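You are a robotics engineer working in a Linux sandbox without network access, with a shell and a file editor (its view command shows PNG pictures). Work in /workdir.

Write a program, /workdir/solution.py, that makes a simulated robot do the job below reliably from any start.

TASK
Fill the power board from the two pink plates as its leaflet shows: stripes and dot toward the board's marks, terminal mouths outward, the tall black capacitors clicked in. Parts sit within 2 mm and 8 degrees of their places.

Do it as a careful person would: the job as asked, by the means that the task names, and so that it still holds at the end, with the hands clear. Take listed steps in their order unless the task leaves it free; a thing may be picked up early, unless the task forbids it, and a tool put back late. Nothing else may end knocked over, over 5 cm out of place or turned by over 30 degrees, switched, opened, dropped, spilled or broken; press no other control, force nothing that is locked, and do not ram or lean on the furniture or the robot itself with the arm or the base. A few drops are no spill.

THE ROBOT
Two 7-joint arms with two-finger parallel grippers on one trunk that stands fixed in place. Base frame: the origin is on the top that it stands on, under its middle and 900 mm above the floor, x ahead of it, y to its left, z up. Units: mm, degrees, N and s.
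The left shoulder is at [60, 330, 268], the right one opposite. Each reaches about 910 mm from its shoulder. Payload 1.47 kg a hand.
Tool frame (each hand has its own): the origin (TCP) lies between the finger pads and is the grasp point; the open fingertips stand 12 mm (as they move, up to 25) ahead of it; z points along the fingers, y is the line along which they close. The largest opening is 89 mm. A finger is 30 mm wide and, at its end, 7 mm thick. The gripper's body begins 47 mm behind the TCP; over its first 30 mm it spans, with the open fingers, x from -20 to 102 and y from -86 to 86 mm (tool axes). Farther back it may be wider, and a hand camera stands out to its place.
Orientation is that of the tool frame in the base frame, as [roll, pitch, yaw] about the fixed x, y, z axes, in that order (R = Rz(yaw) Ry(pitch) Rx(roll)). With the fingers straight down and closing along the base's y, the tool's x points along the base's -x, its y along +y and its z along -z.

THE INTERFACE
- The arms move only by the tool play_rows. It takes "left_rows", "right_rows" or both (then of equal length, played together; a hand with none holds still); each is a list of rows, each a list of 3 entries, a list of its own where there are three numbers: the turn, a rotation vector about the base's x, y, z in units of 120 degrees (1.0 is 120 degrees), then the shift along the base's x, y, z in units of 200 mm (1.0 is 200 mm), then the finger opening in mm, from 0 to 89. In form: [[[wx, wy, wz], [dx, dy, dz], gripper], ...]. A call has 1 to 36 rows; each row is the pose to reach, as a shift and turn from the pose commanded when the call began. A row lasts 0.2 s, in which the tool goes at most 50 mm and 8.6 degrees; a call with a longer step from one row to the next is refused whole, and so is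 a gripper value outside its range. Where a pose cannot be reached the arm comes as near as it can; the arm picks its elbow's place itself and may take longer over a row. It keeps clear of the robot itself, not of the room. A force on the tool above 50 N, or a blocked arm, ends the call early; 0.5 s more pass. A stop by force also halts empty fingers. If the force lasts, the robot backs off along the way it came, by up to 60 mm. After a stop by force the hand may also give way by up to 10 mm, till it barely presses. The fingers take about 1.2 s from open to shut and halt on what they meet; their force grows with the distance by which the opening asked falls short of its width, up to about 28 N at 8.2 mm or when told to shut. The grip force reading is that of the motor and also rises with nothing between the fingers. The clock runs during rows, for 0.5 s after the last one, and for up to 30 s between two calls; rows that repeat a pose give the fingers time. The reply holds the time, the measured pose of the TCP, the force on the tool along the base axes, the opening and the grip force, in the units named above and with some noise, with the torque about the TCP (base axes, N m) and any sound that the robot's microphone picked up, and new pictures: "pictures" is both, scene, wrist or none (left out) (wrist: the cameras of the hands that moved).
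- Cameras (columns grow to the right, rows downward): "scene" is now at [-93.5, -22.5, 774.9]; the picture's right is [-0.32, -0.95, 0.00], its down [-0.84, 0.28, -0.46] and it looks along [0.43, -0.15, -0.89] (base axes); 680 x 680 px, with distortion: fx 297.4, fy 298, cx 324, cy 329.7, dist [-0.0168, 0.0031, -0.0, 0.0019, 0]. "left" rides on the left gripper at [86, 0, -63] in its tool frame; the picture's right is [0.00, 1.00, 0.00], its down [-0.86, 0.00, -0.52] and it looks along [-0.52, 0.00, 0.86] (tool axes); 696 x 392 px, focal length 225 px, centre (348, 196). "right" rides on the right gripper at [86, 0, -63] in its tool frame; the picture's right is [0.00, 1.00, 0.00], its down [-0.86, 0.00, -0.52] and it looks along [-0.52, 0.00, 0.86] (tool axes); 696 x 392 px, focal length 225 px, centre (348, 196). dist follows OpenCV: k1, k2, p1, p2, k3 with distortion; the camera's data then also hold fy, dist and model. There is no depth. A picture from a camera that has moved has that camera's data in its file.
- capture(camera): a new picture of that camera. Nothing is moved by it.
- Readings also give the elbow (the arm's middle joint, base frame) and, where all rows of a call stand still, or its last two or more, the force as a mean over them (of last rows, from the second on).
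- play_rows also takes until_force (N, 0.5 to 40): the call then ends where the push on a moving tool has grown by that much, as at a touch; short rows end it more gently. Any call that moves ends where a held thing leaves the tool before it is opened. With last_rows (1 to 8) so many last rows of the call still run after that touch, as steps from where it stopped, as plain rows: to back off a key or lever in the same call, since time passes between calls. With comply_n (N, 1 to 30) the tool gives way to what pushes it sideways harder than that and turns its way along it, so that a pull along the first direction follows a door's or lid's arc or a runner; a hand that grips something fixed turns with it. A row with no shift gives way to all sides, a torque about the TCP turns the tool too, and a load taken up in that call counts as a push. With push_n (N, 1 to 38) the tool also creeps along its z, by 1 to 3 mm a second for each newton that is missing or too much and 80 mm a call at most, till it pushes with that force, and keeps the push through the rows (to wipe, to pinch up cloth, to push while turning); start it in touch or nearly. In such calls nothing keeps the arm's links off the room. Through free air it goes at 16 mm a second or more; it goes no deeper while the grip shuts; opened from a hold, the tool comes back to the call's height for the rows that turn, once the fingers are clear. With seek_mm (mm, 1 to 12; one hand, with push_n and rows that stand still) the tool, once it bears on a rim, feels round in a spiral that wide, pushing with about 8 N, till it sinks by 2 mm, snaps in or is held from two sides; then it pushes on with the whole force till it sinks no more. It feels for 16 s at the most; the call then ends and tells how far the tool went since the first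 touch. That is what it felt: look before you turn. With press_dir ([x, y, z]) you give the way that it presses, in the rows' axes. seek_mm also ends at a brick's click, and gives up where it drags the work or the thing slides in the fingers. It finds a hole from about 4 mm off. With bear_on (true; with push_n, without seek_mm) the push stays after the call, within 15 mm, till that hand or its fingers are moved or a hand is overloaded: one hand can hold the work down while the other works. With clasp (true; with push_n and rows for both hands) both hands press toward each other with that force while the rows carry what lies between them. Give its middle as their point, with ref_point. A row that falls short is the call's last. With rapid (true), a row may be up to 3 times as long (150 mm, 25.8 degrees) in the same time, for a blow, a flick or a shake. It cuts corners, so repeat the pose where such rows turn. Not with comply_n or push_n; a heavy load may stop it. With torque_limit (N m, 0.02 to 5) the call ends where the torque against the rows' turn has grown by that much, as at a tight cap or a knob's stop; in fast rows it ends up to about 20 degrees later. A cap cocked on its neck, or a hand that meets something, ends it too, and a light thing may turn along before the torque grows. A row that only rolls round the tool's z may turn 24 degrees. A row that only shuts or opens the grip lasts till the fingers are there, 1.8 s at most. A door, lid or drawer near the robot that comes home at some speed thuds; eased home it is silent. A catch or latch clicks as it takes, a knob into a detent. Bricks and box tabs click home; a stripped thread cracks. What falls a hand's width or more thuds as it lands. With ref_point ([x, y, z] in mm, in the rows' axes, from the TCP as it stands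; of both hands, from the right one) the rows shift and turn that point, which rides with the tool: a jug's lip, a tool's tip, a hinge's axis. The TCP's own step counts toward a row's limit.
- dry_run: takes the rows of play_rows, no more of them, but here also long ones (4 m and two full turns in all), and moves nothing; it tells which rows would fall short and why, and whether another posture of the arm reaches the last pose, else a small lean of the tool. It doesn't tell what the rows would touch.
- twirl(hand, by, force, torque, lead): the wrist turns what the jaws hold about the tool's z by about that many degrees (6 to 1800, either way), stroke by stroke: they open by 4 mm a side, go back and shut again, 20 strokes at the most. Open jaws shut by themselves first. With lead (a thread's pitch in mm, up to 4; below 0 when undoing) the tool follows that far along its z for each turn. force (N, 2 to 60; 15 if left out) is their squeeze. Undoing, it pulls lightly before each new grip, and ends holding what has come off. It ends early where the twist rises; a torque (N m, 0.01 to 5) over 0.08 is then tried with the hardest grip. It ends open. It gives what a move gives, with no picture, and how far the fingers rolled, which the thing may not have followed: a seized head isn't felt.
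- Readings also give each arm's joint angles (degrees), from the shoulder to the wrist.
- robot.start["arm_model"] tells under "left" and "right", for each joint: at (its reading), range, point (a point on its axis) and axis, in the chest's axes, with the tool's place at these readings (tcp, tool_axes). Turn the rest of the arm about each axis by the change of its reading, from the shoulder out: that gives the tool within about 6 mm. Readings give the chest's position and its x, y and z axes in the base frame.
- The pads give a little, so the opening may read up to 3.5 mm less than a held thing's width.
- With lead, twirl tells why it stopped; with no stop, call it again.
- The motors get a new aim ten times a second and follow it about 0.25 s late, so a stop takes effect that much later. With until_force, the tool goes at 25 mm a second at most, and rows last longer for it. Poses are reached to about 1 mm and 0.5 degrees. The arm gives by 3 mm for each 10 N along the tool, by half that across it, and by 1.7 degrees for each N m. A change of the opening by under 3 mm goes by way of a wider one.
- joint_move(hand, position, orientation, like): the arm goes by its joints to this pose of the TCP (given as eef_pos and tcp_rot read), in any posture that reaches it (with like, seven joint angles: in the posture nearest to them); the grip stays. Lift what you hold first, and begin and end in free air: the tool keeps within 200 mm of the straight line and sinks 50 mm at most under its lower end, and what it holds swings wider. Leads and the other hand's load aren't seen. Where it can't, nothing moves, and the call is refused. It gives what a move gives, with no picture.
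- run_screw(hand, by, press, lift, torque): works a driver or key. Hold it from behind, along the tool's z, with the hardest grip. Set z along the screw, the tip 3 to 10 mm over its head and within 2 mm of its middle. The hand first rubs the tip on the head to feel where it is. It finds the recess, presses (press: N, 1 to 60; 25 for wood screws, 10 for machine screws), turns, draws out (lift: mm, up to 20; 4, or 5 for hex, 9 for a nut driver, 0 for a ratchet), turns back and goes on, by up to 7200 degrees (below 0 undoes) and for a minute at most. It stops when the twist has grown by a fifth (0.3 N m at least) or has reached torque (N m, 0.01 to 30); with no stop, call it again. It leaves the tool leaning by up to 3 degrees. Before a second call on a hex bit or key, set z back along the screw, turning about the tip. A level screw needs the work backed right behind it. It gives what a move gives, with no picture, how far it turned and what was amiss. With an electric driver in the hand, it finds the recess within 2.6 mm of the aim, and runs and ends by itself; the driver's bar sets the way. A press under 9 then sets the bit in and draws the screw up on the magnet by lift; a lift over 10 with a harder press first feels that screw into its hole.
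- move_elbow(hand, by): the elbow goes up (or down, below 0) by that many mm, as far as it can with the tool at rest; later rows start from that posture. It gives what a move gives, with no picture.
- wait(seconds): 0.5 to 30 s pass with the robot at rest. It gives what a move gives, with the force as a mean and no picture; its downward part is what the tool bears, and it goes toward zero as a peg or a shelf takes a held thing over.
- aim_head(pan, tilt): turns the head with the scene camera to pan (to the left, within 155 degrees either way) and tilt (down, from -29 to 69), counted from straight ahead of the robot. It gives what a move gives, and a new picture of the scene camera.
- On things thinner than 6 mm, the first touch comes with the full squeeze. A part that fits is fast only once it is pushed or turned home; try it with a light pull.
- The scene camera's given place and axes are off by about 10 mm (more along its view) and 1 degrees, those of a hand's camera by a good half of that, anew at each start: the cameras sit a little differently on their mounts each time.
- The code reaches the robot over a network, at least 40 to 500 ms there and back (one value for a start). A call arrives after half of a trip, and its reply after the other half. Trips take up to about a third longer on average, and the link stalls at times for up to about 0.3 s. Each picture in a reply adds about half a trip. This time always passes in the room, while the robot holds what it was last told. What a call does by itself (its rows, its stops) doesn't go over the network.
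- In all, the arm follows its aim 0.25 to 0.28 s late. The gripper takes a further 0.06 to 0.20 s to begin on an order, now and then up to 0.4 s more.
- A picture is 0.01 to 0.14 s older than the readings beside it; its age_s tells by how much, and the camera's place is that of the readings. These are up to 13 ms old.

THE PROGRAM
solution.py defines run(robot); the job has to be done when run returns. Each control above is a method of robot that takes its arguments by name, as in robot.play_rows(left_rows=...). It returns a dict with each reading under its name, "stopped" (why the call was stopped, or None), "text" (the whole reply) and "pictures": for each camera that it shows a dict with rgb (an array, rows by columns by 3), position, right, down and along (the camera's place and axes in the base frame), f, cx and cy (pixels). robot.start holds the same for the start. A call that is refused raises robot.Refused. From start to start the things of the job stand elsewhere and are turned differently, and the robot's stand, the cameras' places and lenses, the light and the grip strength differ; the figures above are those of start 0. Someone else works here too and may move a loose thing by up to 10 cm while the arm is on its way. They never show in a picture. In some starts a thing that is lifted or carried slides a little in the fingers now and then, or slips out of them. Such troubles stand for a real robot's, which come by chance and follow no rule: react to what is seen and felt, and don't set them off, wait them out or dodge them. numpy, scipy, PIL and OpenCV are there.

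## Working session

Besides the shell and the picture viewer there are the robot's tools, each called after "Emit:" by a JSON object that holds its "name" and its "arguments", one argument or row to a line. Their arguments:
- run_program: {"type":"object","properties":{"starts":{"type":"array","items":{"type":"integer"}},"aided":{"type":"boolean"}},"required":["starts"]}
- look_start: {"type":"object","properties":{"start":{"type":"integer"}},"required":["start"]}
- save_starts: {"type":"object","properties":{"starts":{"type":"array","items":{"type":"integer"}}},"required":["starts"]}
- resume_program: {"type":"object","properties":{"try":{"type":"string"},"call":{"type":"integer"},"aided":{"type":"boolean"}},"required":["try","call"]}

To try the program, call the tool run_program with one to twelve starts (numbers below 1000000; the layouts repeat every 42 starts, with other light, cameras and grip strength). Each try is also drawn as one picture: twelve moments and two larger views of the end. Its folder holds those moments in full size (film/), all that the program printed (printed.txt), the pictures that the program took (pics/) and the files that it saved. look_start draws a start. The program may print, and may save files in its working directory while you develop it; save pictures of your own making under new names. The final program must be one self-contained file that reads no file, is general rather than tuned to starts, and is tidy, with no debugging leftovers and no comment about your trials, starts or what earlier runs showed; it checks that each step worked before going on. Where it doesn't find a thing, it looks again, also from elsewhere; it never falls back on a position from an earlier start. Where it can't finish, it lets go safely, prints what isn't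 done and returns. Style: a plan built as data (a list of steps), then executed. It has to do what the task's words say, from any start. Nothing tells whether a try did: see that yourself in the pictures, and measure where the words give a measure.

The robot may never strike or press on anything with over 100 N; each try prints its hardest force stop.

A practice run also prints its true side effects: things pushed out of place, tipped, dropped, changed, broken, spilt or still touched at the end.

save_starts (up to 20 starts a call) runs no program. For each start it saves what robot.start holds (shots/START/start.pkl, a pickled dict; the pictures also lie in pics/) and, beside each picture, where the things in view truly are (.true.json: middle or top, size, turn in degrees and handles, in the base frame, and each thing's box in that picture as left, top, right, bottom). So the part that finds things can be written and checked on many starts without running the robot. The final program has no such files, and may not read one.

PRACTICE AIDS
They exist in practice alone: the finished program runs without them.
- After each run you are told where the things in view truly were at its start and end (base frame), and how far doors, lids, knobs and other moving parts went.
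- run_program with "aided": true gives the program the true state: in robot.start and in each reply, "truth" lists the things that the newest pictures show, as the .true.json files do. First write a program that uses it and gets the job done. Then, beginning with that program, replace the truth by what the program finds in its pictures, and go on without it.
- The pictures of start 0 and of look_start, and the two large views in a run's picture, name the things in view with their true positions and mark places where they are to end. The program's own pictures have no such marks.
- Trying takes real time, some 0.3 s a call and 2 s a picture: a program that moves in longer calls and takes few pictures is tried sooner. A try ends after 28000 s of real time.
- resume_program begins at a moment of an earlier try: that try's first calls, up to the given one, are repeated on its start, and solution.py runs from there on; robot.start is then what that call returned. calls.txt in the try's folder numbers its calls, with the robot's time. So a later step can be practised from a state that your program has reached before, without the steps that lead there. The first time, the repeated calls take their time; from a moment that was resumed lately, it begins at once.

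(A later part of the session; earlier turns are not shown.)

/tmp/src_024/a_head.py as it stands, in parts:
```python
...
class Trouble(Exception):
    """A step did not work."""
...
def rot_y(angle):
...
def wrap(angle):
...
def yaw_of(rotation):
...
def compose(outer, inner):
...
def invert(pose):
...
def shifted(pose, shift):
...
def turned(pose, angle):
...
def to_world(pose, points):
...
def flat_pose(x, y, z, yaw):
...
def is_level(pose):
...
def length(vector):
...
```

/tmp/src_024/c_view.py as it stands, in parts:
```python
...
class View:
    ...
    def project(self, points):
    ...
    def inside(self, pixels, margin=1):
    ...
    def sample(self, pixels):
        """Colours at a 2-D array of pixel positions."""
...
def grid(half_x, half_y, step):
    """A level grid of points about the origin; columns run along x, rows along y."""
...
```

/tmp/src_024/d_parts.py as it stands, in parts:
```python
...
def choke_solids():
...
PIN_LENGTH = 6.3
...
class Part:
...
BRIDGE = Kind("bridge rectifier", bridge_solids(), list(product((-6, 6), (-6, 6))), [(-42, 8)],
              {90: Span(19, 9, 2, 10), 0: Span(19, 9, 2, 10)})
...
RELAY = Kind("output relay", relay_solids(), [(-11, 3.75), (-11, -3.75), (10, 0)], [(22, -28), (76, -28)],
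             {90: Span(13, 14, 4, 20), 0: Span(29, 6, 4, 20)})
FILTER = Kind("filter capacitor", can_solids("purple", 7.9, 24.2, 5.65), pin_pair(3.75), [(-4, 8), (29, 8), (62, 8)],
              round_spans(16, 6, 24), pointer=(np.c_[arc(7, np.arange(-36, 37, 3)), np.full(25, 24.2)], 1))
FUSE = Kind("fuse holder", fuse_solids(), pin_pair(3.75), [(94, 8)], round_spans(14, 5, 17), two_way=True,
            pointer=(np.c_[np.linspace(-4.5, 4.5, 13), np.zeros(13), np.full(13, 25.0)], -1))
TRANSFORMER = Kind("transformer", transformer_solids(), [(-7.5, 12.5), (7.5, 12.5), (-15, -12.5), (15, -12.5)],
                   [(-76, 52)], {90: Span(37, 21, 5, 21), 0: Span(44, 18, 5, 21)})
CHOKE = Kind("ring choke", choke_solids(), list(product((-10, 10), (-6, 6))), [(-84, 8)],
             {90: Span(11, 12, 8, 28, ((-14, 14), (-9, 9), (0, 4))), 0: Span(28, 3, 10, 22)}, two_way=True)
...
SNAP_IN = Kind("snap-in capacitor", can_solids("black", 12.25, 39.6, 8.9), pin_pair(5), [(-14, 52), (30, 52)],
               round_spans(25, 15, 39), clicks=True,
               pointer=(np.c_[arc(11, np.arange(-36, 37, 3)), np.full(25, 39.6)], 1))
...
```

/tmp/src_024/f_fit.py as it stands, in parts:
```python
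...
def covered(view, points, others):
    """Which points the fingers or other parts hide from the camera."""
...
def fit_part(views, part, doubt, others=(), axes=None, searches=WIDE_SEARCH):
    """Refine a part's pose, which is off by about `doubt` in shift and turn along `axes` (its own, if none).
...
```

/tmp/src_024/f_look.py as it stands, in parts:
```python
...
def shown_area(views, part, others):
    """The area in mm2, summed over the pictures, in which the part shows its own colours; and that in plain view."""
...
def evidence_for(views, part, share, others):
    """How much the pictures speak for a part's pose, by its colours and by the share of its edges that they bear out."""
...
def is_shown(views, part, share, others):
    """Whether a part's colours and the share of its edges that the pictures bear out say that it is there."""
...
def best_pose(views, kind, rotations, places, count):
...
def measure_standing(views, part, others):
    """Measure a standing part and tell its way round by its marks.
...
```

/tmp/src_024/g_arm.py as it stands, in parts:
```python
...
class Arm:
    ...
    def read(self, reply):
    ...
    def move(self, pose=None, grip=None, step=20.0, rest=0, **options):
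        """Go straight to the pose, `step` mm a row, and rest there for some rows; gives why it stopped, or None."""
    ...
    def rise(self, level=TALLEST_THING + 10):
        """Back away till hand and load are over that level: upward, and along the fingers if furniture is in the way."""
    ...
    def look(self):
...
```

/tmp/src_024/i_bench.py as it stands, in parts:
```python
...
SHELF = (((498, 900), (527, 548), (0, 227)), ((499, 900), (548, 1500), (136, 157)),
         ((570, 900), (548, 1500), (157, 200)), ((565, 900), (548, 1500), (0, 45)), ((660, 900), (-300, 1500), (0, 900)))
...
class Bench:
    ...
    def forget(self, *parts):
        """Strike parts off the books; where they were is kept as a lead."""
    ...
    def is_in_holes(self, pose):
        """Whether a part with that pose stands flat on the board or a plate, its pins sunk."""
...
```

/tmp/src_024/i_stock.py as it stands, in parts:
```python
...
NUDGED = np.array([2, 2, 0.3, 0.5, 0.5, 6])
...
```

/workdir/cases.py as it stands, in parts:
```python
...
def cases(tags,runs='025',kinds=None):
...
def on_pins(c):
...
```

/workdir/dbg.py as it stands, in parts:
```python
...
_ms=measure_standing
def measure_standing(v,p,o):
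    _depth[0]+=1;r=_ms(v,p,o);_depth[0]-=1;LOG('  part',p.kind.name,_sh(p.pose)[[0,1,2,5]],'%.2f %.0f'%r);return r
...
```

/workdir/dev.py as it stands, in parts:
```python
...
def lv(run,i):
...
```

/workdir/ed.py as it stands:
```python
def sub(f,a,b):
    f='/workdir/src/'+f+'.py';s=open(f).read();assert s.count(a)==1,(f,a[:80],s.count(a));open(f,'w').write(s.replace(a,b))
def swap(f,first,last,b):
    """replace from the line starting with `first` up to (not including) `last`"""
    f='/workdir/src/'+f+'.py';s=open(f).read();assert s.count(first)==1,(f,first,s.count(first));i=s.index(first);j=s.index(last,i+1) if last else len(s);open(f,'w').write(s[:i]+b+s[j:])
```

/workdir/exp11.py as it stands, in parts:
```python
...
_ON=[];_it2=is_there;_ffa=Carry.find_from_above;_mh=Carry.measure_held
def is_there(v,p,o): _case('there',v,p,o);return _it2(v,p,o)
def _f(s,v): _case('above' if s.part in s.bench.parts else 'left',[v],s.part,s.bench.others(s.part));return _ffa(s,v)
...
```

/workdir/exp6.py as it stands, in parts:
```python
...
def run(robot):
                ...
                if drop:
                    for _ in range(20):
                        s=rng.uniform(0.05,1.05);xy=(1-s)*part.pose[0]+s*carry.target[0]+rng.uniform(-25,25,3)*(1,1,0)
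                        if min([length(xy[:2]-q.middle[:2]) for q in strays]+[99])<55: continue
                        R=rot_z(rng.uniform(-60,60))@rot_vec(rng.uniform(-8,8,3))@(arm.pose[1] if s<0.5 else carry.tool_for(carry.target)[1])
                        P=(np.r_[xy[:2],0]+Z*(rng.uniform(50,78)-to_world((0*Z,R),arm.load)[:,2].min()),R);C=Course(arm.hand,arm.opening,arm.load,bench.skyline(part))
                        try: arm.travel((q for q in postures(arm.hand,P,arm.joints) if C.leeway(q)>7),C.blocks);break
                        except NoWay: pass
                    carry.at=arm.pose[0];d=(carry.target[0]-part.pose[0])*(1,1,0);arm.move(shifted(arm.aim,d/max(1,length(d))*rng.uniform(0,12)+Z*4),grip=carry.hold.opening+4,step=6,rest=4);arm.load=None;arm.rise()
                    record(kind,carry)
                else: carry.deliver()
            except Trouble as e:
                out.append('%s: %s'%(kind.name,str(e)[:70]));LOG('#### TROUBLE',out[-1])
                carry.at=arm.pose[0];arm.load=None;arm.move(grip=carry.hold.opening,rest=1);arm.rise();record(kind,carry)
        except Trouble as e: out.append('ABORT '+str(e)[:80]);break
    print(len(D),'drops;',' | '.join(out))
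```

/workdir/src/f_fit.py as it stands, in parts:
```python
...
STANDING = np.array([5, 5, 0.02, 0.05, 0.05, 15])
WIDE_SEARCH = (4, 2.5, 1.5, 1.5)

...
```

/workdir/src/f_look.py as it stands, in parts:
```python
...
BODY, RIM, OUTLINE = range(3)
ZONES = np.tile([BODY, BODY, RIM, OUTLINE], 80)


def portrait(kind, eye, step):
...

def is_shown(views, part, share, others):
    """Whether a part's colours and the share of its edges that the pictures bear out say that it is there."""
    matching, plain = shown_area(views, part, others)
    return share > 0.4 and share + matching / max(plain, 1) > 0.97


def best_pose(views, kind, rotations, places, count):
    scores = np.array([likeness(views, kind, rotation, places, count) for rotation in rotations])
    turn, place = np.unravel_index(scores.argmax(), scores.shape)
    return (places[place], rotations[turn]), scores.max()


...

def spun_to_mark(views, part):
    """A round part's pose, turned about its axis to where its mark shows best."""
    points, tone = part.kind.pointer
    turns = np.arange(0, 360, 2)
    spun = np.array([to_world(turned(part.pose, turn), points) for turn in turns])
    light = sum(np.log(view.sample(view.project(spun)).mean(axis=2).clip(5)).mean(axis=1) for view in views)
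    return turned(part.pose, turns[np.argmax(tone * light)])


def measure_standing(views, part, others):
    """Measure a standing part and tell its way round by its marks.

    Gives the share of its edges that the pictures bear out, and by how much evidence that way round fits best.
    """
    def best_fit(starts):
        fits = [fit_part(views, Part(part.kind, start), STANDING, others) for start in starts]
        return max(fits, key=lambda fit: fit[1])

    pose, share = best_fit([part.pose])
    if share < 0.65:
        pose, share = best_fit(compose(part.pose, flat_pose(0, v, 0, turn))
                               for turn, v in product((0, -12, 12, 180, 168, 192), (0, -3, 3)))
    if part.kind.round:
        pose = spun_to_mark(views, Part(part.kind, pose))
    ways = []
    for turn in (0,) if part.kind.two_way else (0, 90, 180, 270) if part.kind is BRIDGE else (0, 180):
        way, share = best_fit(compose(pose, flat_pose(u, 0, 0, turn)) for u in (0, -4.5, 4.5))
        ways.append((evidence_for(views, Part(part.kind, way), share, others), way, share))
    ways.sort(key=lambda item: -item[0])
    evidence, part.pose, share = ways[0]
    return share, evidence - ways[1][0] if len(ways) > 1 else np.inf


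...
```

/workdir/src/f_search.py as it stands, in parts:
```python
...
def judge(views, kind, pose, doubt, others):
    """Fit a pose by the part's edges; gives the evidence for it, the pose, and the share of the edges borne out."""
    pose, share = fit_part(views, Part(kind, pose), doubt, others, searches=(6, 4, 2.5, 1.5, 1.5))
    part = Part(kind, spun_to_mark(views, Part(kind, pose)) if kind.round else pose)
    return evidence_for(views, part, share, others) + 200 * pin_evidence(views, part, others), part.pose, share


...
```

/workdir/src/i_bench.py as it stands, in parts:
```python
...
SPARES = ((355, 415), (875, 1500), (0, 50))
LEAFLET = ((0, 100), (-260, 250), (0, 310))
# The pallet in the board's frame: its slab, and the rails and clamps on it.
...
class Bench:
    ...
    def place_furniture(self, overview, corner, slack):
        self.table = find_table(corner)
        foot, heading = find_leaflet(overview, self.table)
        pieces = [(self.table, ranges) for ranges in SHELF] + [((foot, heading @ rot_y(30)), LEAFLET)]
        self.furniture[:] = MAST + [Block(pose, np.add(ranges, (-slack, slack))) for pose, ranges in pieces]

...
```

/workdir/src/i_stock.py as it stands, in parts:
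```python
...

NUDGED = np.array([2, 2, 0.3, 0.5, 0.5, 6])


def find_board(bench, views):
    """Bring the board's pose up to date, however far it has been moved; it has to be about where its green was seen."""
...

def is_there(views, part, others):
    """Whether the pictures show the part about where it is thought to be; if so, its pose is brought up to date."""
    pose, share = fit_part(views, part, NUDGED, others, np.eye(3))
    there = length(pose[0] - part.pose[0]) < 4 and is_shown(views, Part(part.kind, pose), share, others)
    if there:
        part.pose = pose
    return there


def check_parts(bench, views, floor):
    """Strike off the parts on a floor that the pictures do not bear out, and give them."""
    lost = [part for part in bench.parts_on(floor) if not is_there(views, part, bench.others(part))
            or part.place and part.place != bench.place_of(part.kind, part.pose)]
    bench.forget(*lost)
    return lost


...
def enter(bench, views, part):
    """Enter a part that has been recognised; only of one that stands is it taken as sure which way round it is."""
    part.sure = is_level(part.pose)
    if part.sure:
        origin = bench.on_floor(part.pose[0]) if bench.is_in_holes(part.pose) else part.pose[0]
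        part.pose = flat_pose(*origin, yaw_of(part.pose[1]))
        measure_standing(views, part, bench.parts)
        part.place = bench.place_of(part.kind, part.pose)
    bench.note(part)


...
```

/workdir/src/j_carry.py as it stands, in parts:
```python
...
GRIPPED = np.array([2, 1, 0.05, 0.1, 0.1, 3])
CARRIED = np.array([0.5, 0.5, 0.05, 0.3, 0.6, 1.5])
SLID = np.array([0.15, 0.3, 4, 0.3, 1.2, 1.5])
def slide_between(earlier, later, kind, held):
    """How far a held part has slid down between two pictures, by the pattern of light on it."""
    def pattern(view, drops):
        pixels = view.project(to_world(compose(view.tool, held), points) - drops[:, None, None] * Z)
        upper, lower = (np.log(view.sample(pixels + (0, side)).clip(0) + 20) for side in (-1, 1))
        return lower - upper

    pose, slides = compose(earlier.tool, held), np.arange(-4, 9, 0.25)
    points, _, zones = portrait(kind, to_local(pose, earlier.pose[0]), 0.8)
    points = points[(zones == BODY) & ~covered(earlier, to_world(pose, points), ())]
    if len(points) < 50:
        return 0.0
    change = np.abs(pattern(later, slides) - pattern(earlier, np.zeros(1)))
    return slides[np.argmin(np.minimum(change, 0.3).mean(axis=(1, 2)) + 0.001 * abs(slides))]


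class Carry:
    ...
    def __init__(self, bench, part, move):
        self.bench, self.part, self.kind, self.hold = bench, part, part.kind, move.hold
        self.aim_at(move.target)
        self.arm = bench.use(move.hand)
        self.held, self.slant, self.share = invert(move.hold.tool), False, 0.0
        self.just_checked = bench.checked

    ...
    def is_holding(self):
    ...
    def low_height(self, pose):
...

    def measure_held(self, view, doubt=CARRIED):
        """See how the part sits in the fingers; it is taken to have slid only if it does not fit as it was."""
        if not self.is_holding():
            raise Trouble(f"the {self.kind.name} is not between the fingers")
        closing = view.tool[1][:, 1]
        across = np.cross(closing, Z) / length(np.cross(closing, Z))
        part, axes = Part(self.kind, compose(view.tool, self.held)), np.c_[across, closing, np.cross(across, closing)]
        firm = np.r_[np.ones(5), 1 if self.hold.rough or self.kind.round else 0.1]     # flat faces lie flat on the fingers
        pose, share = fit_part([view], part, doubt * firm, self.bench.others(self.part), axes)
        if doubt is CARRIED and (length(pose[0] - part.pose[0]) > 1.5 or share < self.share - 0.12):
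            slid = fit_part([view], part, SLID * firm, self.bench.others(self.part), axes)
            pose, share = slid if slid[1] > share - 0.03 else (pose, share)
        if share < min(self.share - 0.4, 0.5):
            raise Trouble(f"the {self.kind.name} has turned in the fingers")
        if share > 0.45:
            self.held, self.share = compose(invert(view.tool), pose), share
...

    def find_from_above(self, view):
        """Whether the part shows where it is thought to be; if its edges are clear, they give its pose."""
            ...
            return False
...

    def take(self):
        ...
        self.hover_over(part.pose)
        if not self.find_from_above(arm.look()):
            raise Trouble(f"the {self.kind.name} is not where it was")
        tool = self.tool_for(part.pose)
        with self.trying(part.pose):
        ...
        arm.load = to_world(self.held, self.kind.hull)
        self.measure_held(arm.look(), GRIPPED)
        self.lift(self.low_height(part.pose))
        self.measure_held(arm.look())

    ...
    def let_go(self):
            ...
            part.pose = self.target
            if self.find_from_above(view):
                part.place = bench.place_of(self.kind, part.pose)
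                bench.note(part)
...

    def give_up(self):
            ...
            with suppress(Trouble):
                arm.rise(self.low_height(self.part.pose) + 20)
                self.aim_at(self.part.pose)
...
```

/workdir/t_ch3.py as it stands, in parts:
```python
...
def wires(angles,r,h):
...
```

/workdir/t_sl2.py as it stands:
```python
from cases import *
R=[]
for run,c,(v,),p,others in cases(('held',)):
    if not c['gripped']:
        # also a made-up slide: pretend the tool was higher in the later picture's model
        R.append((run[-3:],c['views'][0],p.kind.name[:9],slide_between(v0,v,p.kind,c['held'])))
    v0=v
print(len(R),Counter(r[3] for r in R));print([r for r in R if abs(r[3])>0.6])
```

```bash
cd /workdir && export OMP_NUM_THREADS=1 OPENBLAS_NUM_THREADS=1; python - <<'E'
from ed import *
sub('j_carry','''np.arange(-4, 9, 0.25)''','''np.r_[-4:-1.4:0.25, 0, 1:9:0.25]''')
E
python t_sl2.py & cat > t_pins.py <<'E'
from cases import *
import sys
if 'wires' in sys.argv:
    exec(open('t_ch3.py').read().split('base=')[0].split('\n',1)[1]);CHOKE.solids=choke_solids()+wires((32,-32,45.5,-45.5),5.3,0.5)
R=[]
for run,c,views,p,others in cases(sys.argv[1:],kinds=(CHOKE,) if 'wires' in sys.argv else (CHOKE,TRANSFORMER,BRIDGE,RELAY)):
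    if p.pose[0][2]<16: continue
    t=time.time()
    def ev(h):
        places=p.pose[0]+grid(6,6,1).reshape(-1,3)+Z*h
        rough,sc=best_pose(views,p.kind,[p.pose[1]],places,320)
        F=[fit_part(views,Part(p.kind,s),NUDGED,others,np.eye(3)) for s in [shifted(p.pose,Z*h),rough]]
        pose,sh=max(F,key=lambda f:f[1]);q=Part(p.kind,pose)
        return sh,evidence_for(views,q,sh,others)/len(views),sc
    a,b=ev(0),ev(6)
    R.append((c['tag'],p.kind.name[:6],bool(on_pins(c)),run[-3:],c['views'][0],a,b,time.time()-t))
for k in sorted({r[:3] for r in R}):
    S=sorted([r for r in R if r[:3]==k],key=lambda r:(r[6][1]-r[5][1])*(1 if k[2] else -1))
    print(k,len(S),'%.1fs'%S[0][7],' | '.join('%s/%d %.0f %.2f %.2f'%(r[3],r[4],r[6][1]-r[5][1],r[6][0]-r[5][0],r[6][2]-r[5][2]) for r in S[:5]))
E
python t_pins.py there left close; wait; python t_pins.py there left close wires
```

```text
387 Counter({np.float64(0.0): 383, np.float64(1.75): 2, np.float64(5.0): 1, np.float64(1.0): 1})
[('304', 55, 'output te', np.float64(1.75)), ('304', 109, 'regulator', np.float64(5.0)), ('311', 142, 'transform', np.float64(1.0)), ('317', 103, 'ring chok', np.float64(1.75))]
('close', 'bridge', True) 6 1.1s 304/185 80 0.22 0.22 | 317/158 88 0.18 0.20 | 320/164 93 0.30 0.17 | 315/158 97 0.32 0.17 | 297/210 102 0.26 0.19
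('close', 'output', True) 6 1.1s 320/172 64 0.16 0.11 | 317/166 96 0.19 0.15 | 304/193 112 0.32 0.13 | 297/218 114 0.31 0.17 | 311/211 132 0.39 0.14
('close', 'ring c', True) 6 1.2s 317/142 64 0.14 0.14 | 304/169 65 0.01 0.08 | 320/148 72 0.13 0.14 | 297/194 77 0.09 0.11 | 311/187 109 0.13 0.13
('close', 'transf', True) 6 1.5s 311/195 -298 -0.27 -0.10 | 320/156 94 0.08 0.11 | 304/177 120 0.17 0.08 | 317/150 141 0.16 0.12 | 297/202 221 0.28 0.12
('left', 'bridge', False) 6 0.4s 304/39 17 0.17 -0.03 | 311/39 -1 0.10 -0.06 | 297/39 -8 0.00 -0.06 | 315/39 -17 -0.05 0.03 | 320/45 -17 -0.07 -0.03
('left', 'bridge', True) 6 0.4s 311/202 13 0.10 -0.00 | 304/184 22 0.16 0.04 | 297/209 25 0.21 0.01 | 315/157 34 0.23 0.02 | 317/157 39 0.23 0.00
('left', 'output', False) 12 0.3s 317/63 19 0.15 -0.02 | 320/69 12 0.12 -0.01 | 297/69 2 0.05 -0.04 | 320/75 -4 0.02 -0.00 | 304/63 -7 0.03 -0.02
('left', 'output', True) 6 0.4s 315/165 6 0.12 0.02 | 297/217 15 0.12 -0.01 | 317/165 19 0.13 -0.04 | 304/192 29 0.13 -0.02 | 311/210 57 0.22 -0.02
('left', 'ring c', False) 6 0.4s 311/150 10 0.12 -0.07 | 320/111 -3 0.16 -0.05 | 304/105 -3 0.16 -0.04 | 297/105 -5 0.17 -0.07 | 317/105 -9 0.15 -0.08
('left', 'ring c', True) 6 0.4s 304/168 11 0.22 -0.06 | 315/141 30 -0.12 0.02 | 317/141 36 0.31 -0.05 | 311/186 58 0.20 -0.04 | 297/193 130 -0.08 -0.04
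('left', 'transf', False) 6 0.4s 297/99 -24 0.05 -0.05 | 315/99 -89 -0.07 -0.06 | 304/99 -123 -0.10 -0.05 | 311/144 -143 -0.15 -0.07 | 317/99 -194 -0.25 -0.07
('left', 'transf', True) 6 0.5s 311/194 -132 -0.15 -0.08 | 304/176 73 0.21 -0.00 | 297/201 86 0.19 0.03 | 315/149 136 0.26 0.02 | 317/149 141 0.24 0.05
('there', 'bridge', False) 10 1.4s 317/125 -9 -0.05 -0.03 | 297/177 -12 -0.03 -0.05 | 320/131 -17 -0.05 -0.04 | 304/152 -24 -0.10 -0.02 | 304/112 -28 -0.13 -0.04
('there', 'bridge', True) 12 0.4s 315/173 13 0.02 0.05 | 304/200 23 0.08 0.06 | 320/179 25 0.08 0.06 | 317/173 38 0.12 0.08 | 311/218 47 0.17 0.09
('there', 'output', False) 32 0.4s 317/125 6 0.02 0.01 | 304/112 -9 -0.00 -0.03 | 317/169 -18 -0.01 -0.04 | 304/112 -20 -0.05 -0.04 | 317/125 -21 -0.08 -0.02
('there', 'output', True) 12 0.4s 304/200 16 0.08 0.06 | 297/225 44 0.15 0.07 | 311/214 51 0.18 0.06 | 311/218 64 0.23 0.11 | 297/221 65 0.25 0.10
('there', 'ring c', False) 9 0.5s 320/131 -19 0.01 -0.07 | 297/160 -21 -0.02 -0.06 | 311/170 -24 -0.13 -0.05 | 297/134 -27 0.01 -0.14 | 297/177 -28 -0.06 -0.09
('there', 'ring c', True) 12 0.5s 317/169 19 0.15 0.00 | 320/179 20 0.17 0.05 | 304/200 20 0.21 0.01 | 304/196 28 0.17 0.06 | 311/214 32 0.11 0.05
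('there', 'transf', False) 9 0.9s 311/170 -18 -0.01 -0.03 | 317/125 -20 -0.00 -0.02 | 320/131 -51 -0.07 -0.05 | 297/160 -70 -0.13 -0.07 | 304/112 -71 -0.13 -0.03
('there', 'transf', True) 12 0.9s 311/218 -108 -0.21 -0.06 | 311/214 -94 -0.14 -0.05 | 320/179 47 0.10 0.02 | 317/169 54 0.14 0.03 | 297/221 58 0.15 0.02
('close', 'ring c', True) 6 1.3s 311/187 58 0.08 0.13 | 304/169 77 0.09 0.08 | 317/142 79 0.08 0.14 | 320/148 81 0.10 0.11 | 297/194 97 0.13 0.12
('left', 'ring c', False) 6 0.4s 320/111 13 0.04 -0.04 | 311/150 11 0.12 -0.08 | 304/105 2 0.09 -0.03 | 297/105 -1 0.09 -0.06 | 317/105 -13 0.04 -0.09
('left', 'ring c', True) 6 0.5s 304/168 1 0.03 -0.04 | 317/141 2 0.05 -0.05 | 297/193 6 0.05 -0.03 | 315/141 6 0.03 0.01 | 320/147 13 0.08 -0.02
('there', 'ring c', False) 9 1.7s 311/170 -20 -0.06 -0.03 | 297/160 -22 -0.01 -0.07 | 320/131 -28 -0.04 -0.06 | 297/134 -28 -0.02 -0.11 | 297/177 -29 -0.05 -0.09
('there', 'ring c', True) 12 1.8s 317/169 11 0.05 0.00 | 320/179 15 0.03 0.06 | 311/214 15 0.02 0.04 | 304/200 15 0.06 0.01 | 297/225 18 0.04 0.10
```

```bash
cd /workdir && export OMP_NUM_THREADS=1 OPENBLAS_NUM_THREADS=1; python - <<'E'
from ed import *
# stripe
swap('f_look','def spun_to_mark','def measure_standing','''def mark_light(views, part, others):
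    """For each of the SPINS of a round part about its axis, how clearly its mark shows there; what is hidden does not count."""
    points, tone = part.kind.pointer
    spun = np.array([to_world(turned(part.pose, spin), points) for spin in SPINS])
    total = np.zeros(len(SPINS))
    for view in views:
        pixels = view.project(spun)
        light = tone * np.log(view.sample(pixels).mean(axis=2).clip(5))
        shown = view.inside(pixels) & ~covered(view, spun.reshape(-1, 3), others).reshape(light.shape)
        if shown.mean() > 0.45:
            total += np.mean((light - np.median(light[shown])) * shown, axis=1)
    return total


def spun_to_mark(views, part, others):
    return turned(part.pose, SPINS[np.argmax(mark_light(views, part, others))])


def is_mark_elsewhere(views, part, others):
    light = mark_light(views, part, others)
    return light.max() > 0.25 + 1.5 * light[abs(SPINS) < 20].clip(0).max()


def pin_stand(views, part, others, margin=3):
    """The pose in which a part stands on its pins, if by that margin it fits better than with the pins sunk; else None."""
    def best_at(height):
        start = shifted(part.pose, Z * height)
        rough = best_pose(views, part.kind, [start[1]], start[0] + grid(6, 6, 1).reshape(-1, 3), 320)[0]
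        pose, share = max((fit_part(views, Part(part.kind, guess), NUDGED, others, np.eye(3)) for guess in (start, rough)),
                          key=lambda fit: fit[1])
        return evidence_for(views, Part(part.kind, pose), share, others) / len(views), pose

    if len(part.kind.pins) < 3:
        return None
    (sunk, _), (standing, pose) = best_at(0), best_at(PIN_LENGTH - 0.3)
    return pose if standing > sunk + margin else None


''')
sub('f_look','pose = spun_to_mark(views, Part(part.kind, pose))','pose = spun_to_mark(views, Part(part.kind, pose), others)')
sub('f_search','spun_to_mark(views, Part(kind, pose))','spun_to_mark(views, Part(kind, pose), others)')
sub('f_look','''OUTLINE], 80)
''','''OUTLINE], 80)
SPINS = np.arange(-180, 180, 2)
''')
swap('f_look','def is_shown','def best_pose','''def is_shown(views, part, share, others):
    """Whether a part's colours, its mark and the share of its edges that the pictures bear out say that it is there."""
    if share <= 0.4 or (part.kind.round and is_level(part.pose) and is_mark_elsewhere(views, part, others)):
        return False
    matching, plain = shown_area(views, part, others)
    return share + matching / max(plain, 1) > 0.97


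''')
sub('i_stock','''NUDGED = np.array([2, 2, 0.3, 0.5, 0.5, 6])


''','')
sub('f_fit','WIDE_SEARCH = (','NUDGED = np.array([2, 2, 0.3, 0.5, 0.5, 6])\nWIDE_SEARCH = (')
swap('i_stock','def is_there','def check_parts','''def is_there(views, part, others):
    """Whether the pictures show the part in the holes where it is thought to be; if so, its pose is brought up to date."""
    pose, share = fit_part(views, part, NUDGED, others, np.eye(3))
    there = (length(pose[0] - part.pose[0]) < 4 and is_shown(views, Part(part.kind, pose), share, others)
             and not pin_stand(views, part, others))
    if there:
        part.pose = pose
    return there


''')
sub('i_stock','''        measure_standing(views, part, bench.parts)
''','''        measure_standing(views, part, bench.parts)
        if bench.is_in_holes(part.pose):
            part.pose = pin_stand(views, part, bench.parts, margin=20) or part.pose
''')
# carrying
swap('j_carry','    def measure_held','    def find_from_above','''    def measure_held(self, view):
        """See how the part sits in the fingers; it is taken to have slid only where that shows clearly."""
        if not self.is_holding():
            raise Trouble(f"the {self.kind.name} is not between the fingers")
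        earlier, self.seen = self.seen, view
        slide = slide_between(earlier, view, self.kind, self.held) if earlier else 0
        part, others = Part(self.kind, shifted(compose(view.tool, self.held), -Z * slide)), self.bench.others(self.part)
        closing = view.tool[1][:, 1]
        across = np.cross(closing, Z) / length(np.cross(closing, Z))
        axes = np.c_[across, closing, np.cross(across, closing)]
        firm = np.r_[np.ones(5), 1 if self.hold.rough or self.kind.round else 0.1]     # flat faces lie flat on the fingers
        doubt = SLID if slide else CARRIED if earlier else GRIPPED
        pose, share = fit_part([view], part, doubt * firm, others, axes)
        if doubt is CARRIED and share < self.share - 0.12:
            slid = fit_part([view], part, SLID * firm, others, axes)
            pose, share = slid if slid[1] > share + 0.15 else (pose, share)
        if share < min(self.share - 0.4, 0.45):
            raise Trouble(f"the {self.kind.name} has turned in the fingers")
        if share > 0.45:
            part.pose, self.share = pose, share
        self.held = compose(invert(view.tool), part.pose)
        self.arm.load = to_world(self.held, self.kind.hull)

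''')
sub('j_carry','self.measure_held(arm.look(), GRIPPED)','self.measure_held(arm.look())')
sub('j_carry','''        self.held, self.slant, self.share = invert(move.hold.tool), False, 0.0
''','''        self.held, self.slant = invert(move.hold.tool), False
        self.seen, self.share = None, 0.0
''')
sub('j_carry','''        if not self.find_from_above(arm.look()):
''','''        if not self.find_from_above(arm.look()):
            self.bench.forget(part)
''')
sub('j_carry','''            if self.find_from_above(view):
''','''            if not pin_stand([view], part, bench.parts) and self.find_from_above(view):
''')
sub('j_carry','arm.rise(self.low_height(self.part.pose) + 20)','arm.rise()')
sub('i_bench','LEAFLET = ((0, 100), (-260, 250), (0, 310))','''# From the leaflet's foot, along its slope; its upper part, where the wrist passes, counts as thicker.
LEAFLET = (((0, 100), (-260, 250), (0, 310)), ((-18, 100), (-270, 260), (130, 330)))''')
sub('i_bench','''        pieces = [(self.table, ranges) for ranges in SHELF] + [((foot, heading @ rot_y(30)), LEAFLET)]
''','''        pieces = chain(product([self.table], SHELF), product([(foot, heading @ rot_y(30))], LEAFLET))
''')
E
cat > t_mk.py <<'E'
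from cases import *
R=[]
for run,c,views,p,others in cases(('above','left','there'),kinds=(FILTER,FUSE,SNAP_IN)):
    if not is_level(p.pose): continue
    q=Part(p.kind,fit_part(views,p,NUDGED,others,np.eye(3))[0]);L=mark_light(views,q,others)
    far=abs(wrap(SPINS*2)/2 if p.kind.two_way else SPINS)>(50 if p.kind.two_way else 80)
    R.append((c['tag'],p.kind.name,run[-3:],c['views'][0],L[abs(SPINS)<20].max(),L[far].max(),is_mark_elsewhere(views,q,others),is_mark_elsewhere(views,Part(q.kind,turned(q.pose,90 if q.kind.two_way else 180)),others)))
for k in sorted({r[:2] for r in R}):
    S=[r for r in R if r[:2]==k];print(k,len(S),'own',np.sort([r[4] for r in S])[:4],'far',np.sort([r[5] for r in S])[-3:],'alarms',[r[2:4] for r in S if r[6]],'caught',sum(r[7] for r in S))
views=[lv('025_start297',i) for i in (7,8,9)];p=Part(SNAP_IN,flat_pose(312.67,-406.15,12,16.6));print(measure_standing(views,p,[]),yaw_of(p.pose[1]))
views=[lv('025_start317',i) for i in (7,8,9)];p=Part(SNAP_IN,flat_pose(379.03,-422.66,12,87));print(measure_standing(views,p,[]),yaw_of(p.pose[1]))
E
python t_mk.py
```

```text
('above', 'filter capacitor') 20 own [0.47 0.48 0.53 0.57] far [0.08 0.08 0.08] alarms [] caught 20
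('above', 'fuse holder') 6 own [0.19 0.22 0.24 0.27] far [0.03 0.03 0.05] alarms [] caught 2
('above', 'snap-in capacitor') 15 own [0.08 0.59 0.64 1.29] far [0.18 0.27 1.64] alarms [('297', 118)] caught 15
('left', 'filter capacitor') 18 own [0.43 0.43 0.44 0.44] far [0.05 0.05 0.06] alarms [] caught 18
('left', 'fuse holder') 6 own [0.23 0.24 0.27 0.29] far [0.04 0.05 0.06] alarms [] caught 2
('left', 'snap-in capacitor') 13 own [0.6  0.62 0.63 0.64] far [0.16 0.17 0.2 ] alarms [] caught 13
('there', 'filter capacitor') 65 own [1.85 1.95 2.08 2.11] far [0.28 0.28 0.31] alarms [] caught 65
('there', 'fuse holder') 22 own [0.48 0.58 0.61 0.68] far [0.18 0.22 0.25] alarms [] caught 22
('there', 'snap-in capacitor') 42 own [1.85 1.89 3.21 3.34] far [0.22 0.23 0.24] alarms [] caught 42
(np.float64(0.752), np.float64(282.44734026934645)) 105.15682462018371
(np.float64(0.7486238532110092), np.float64(326.90389157916434)) 92.4091967191033
```

```bash
cd /workdir && ls && wc -l src/*.py && du -sh runs
```

```text
build.py
cal008.pkl
cams009.pkl
cases.py
ctx.py
dbg.py
dev.py
drops.py
ed.py
exp1.py
exp11.py
exp2.py
exp3.py
exp4.py
exp5.py
exp6.py
exp7.py
exp8.py
exp9.py
geo.py
kin.py
layouts.py
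lib0.py
lib1.py
log.txt
montage.py
pics
prep011.pkl
prep011.py
rec.pkl
refs.py
runs
scn.py
seeks.py
shots
slides.py
solution.py
src
src_old
start0
summ.py
t_a.py
t_b.py
t_cal.py
t_cal2.py
t_ch.py
t_ch2.py
t_ch3.py
t_chain.py
t_col.py
t_dims.py
t_find.py
t_flip.py
t_map.py
t_mk.py
t_neg.py
t_ov.py
t_pins.py
t_plan.py
t_probe.py
t_probe2.py
t_probe3.py
t_rec.py
t_route.py
t_route2.py
t_sim.py
t_sl.py
t_sl2.py
t_stand.py
v
   104 src/a_head.py
   299 src/b_kin.py
   128 src/c_view.py
   222 src/d_parts.py
    95 src/e_board.py
   102 src/f_fit.py
   220 src/f_look.py
   144 src/f_search.py
   128 src/g_arm.py
   170 src/h_hold.py
   275 src/i_bench.py
   124 src/i_stock.py
   251 src/j_carry.py
   209 src/k_plan.py
  2471 total
2.7G	runs
```

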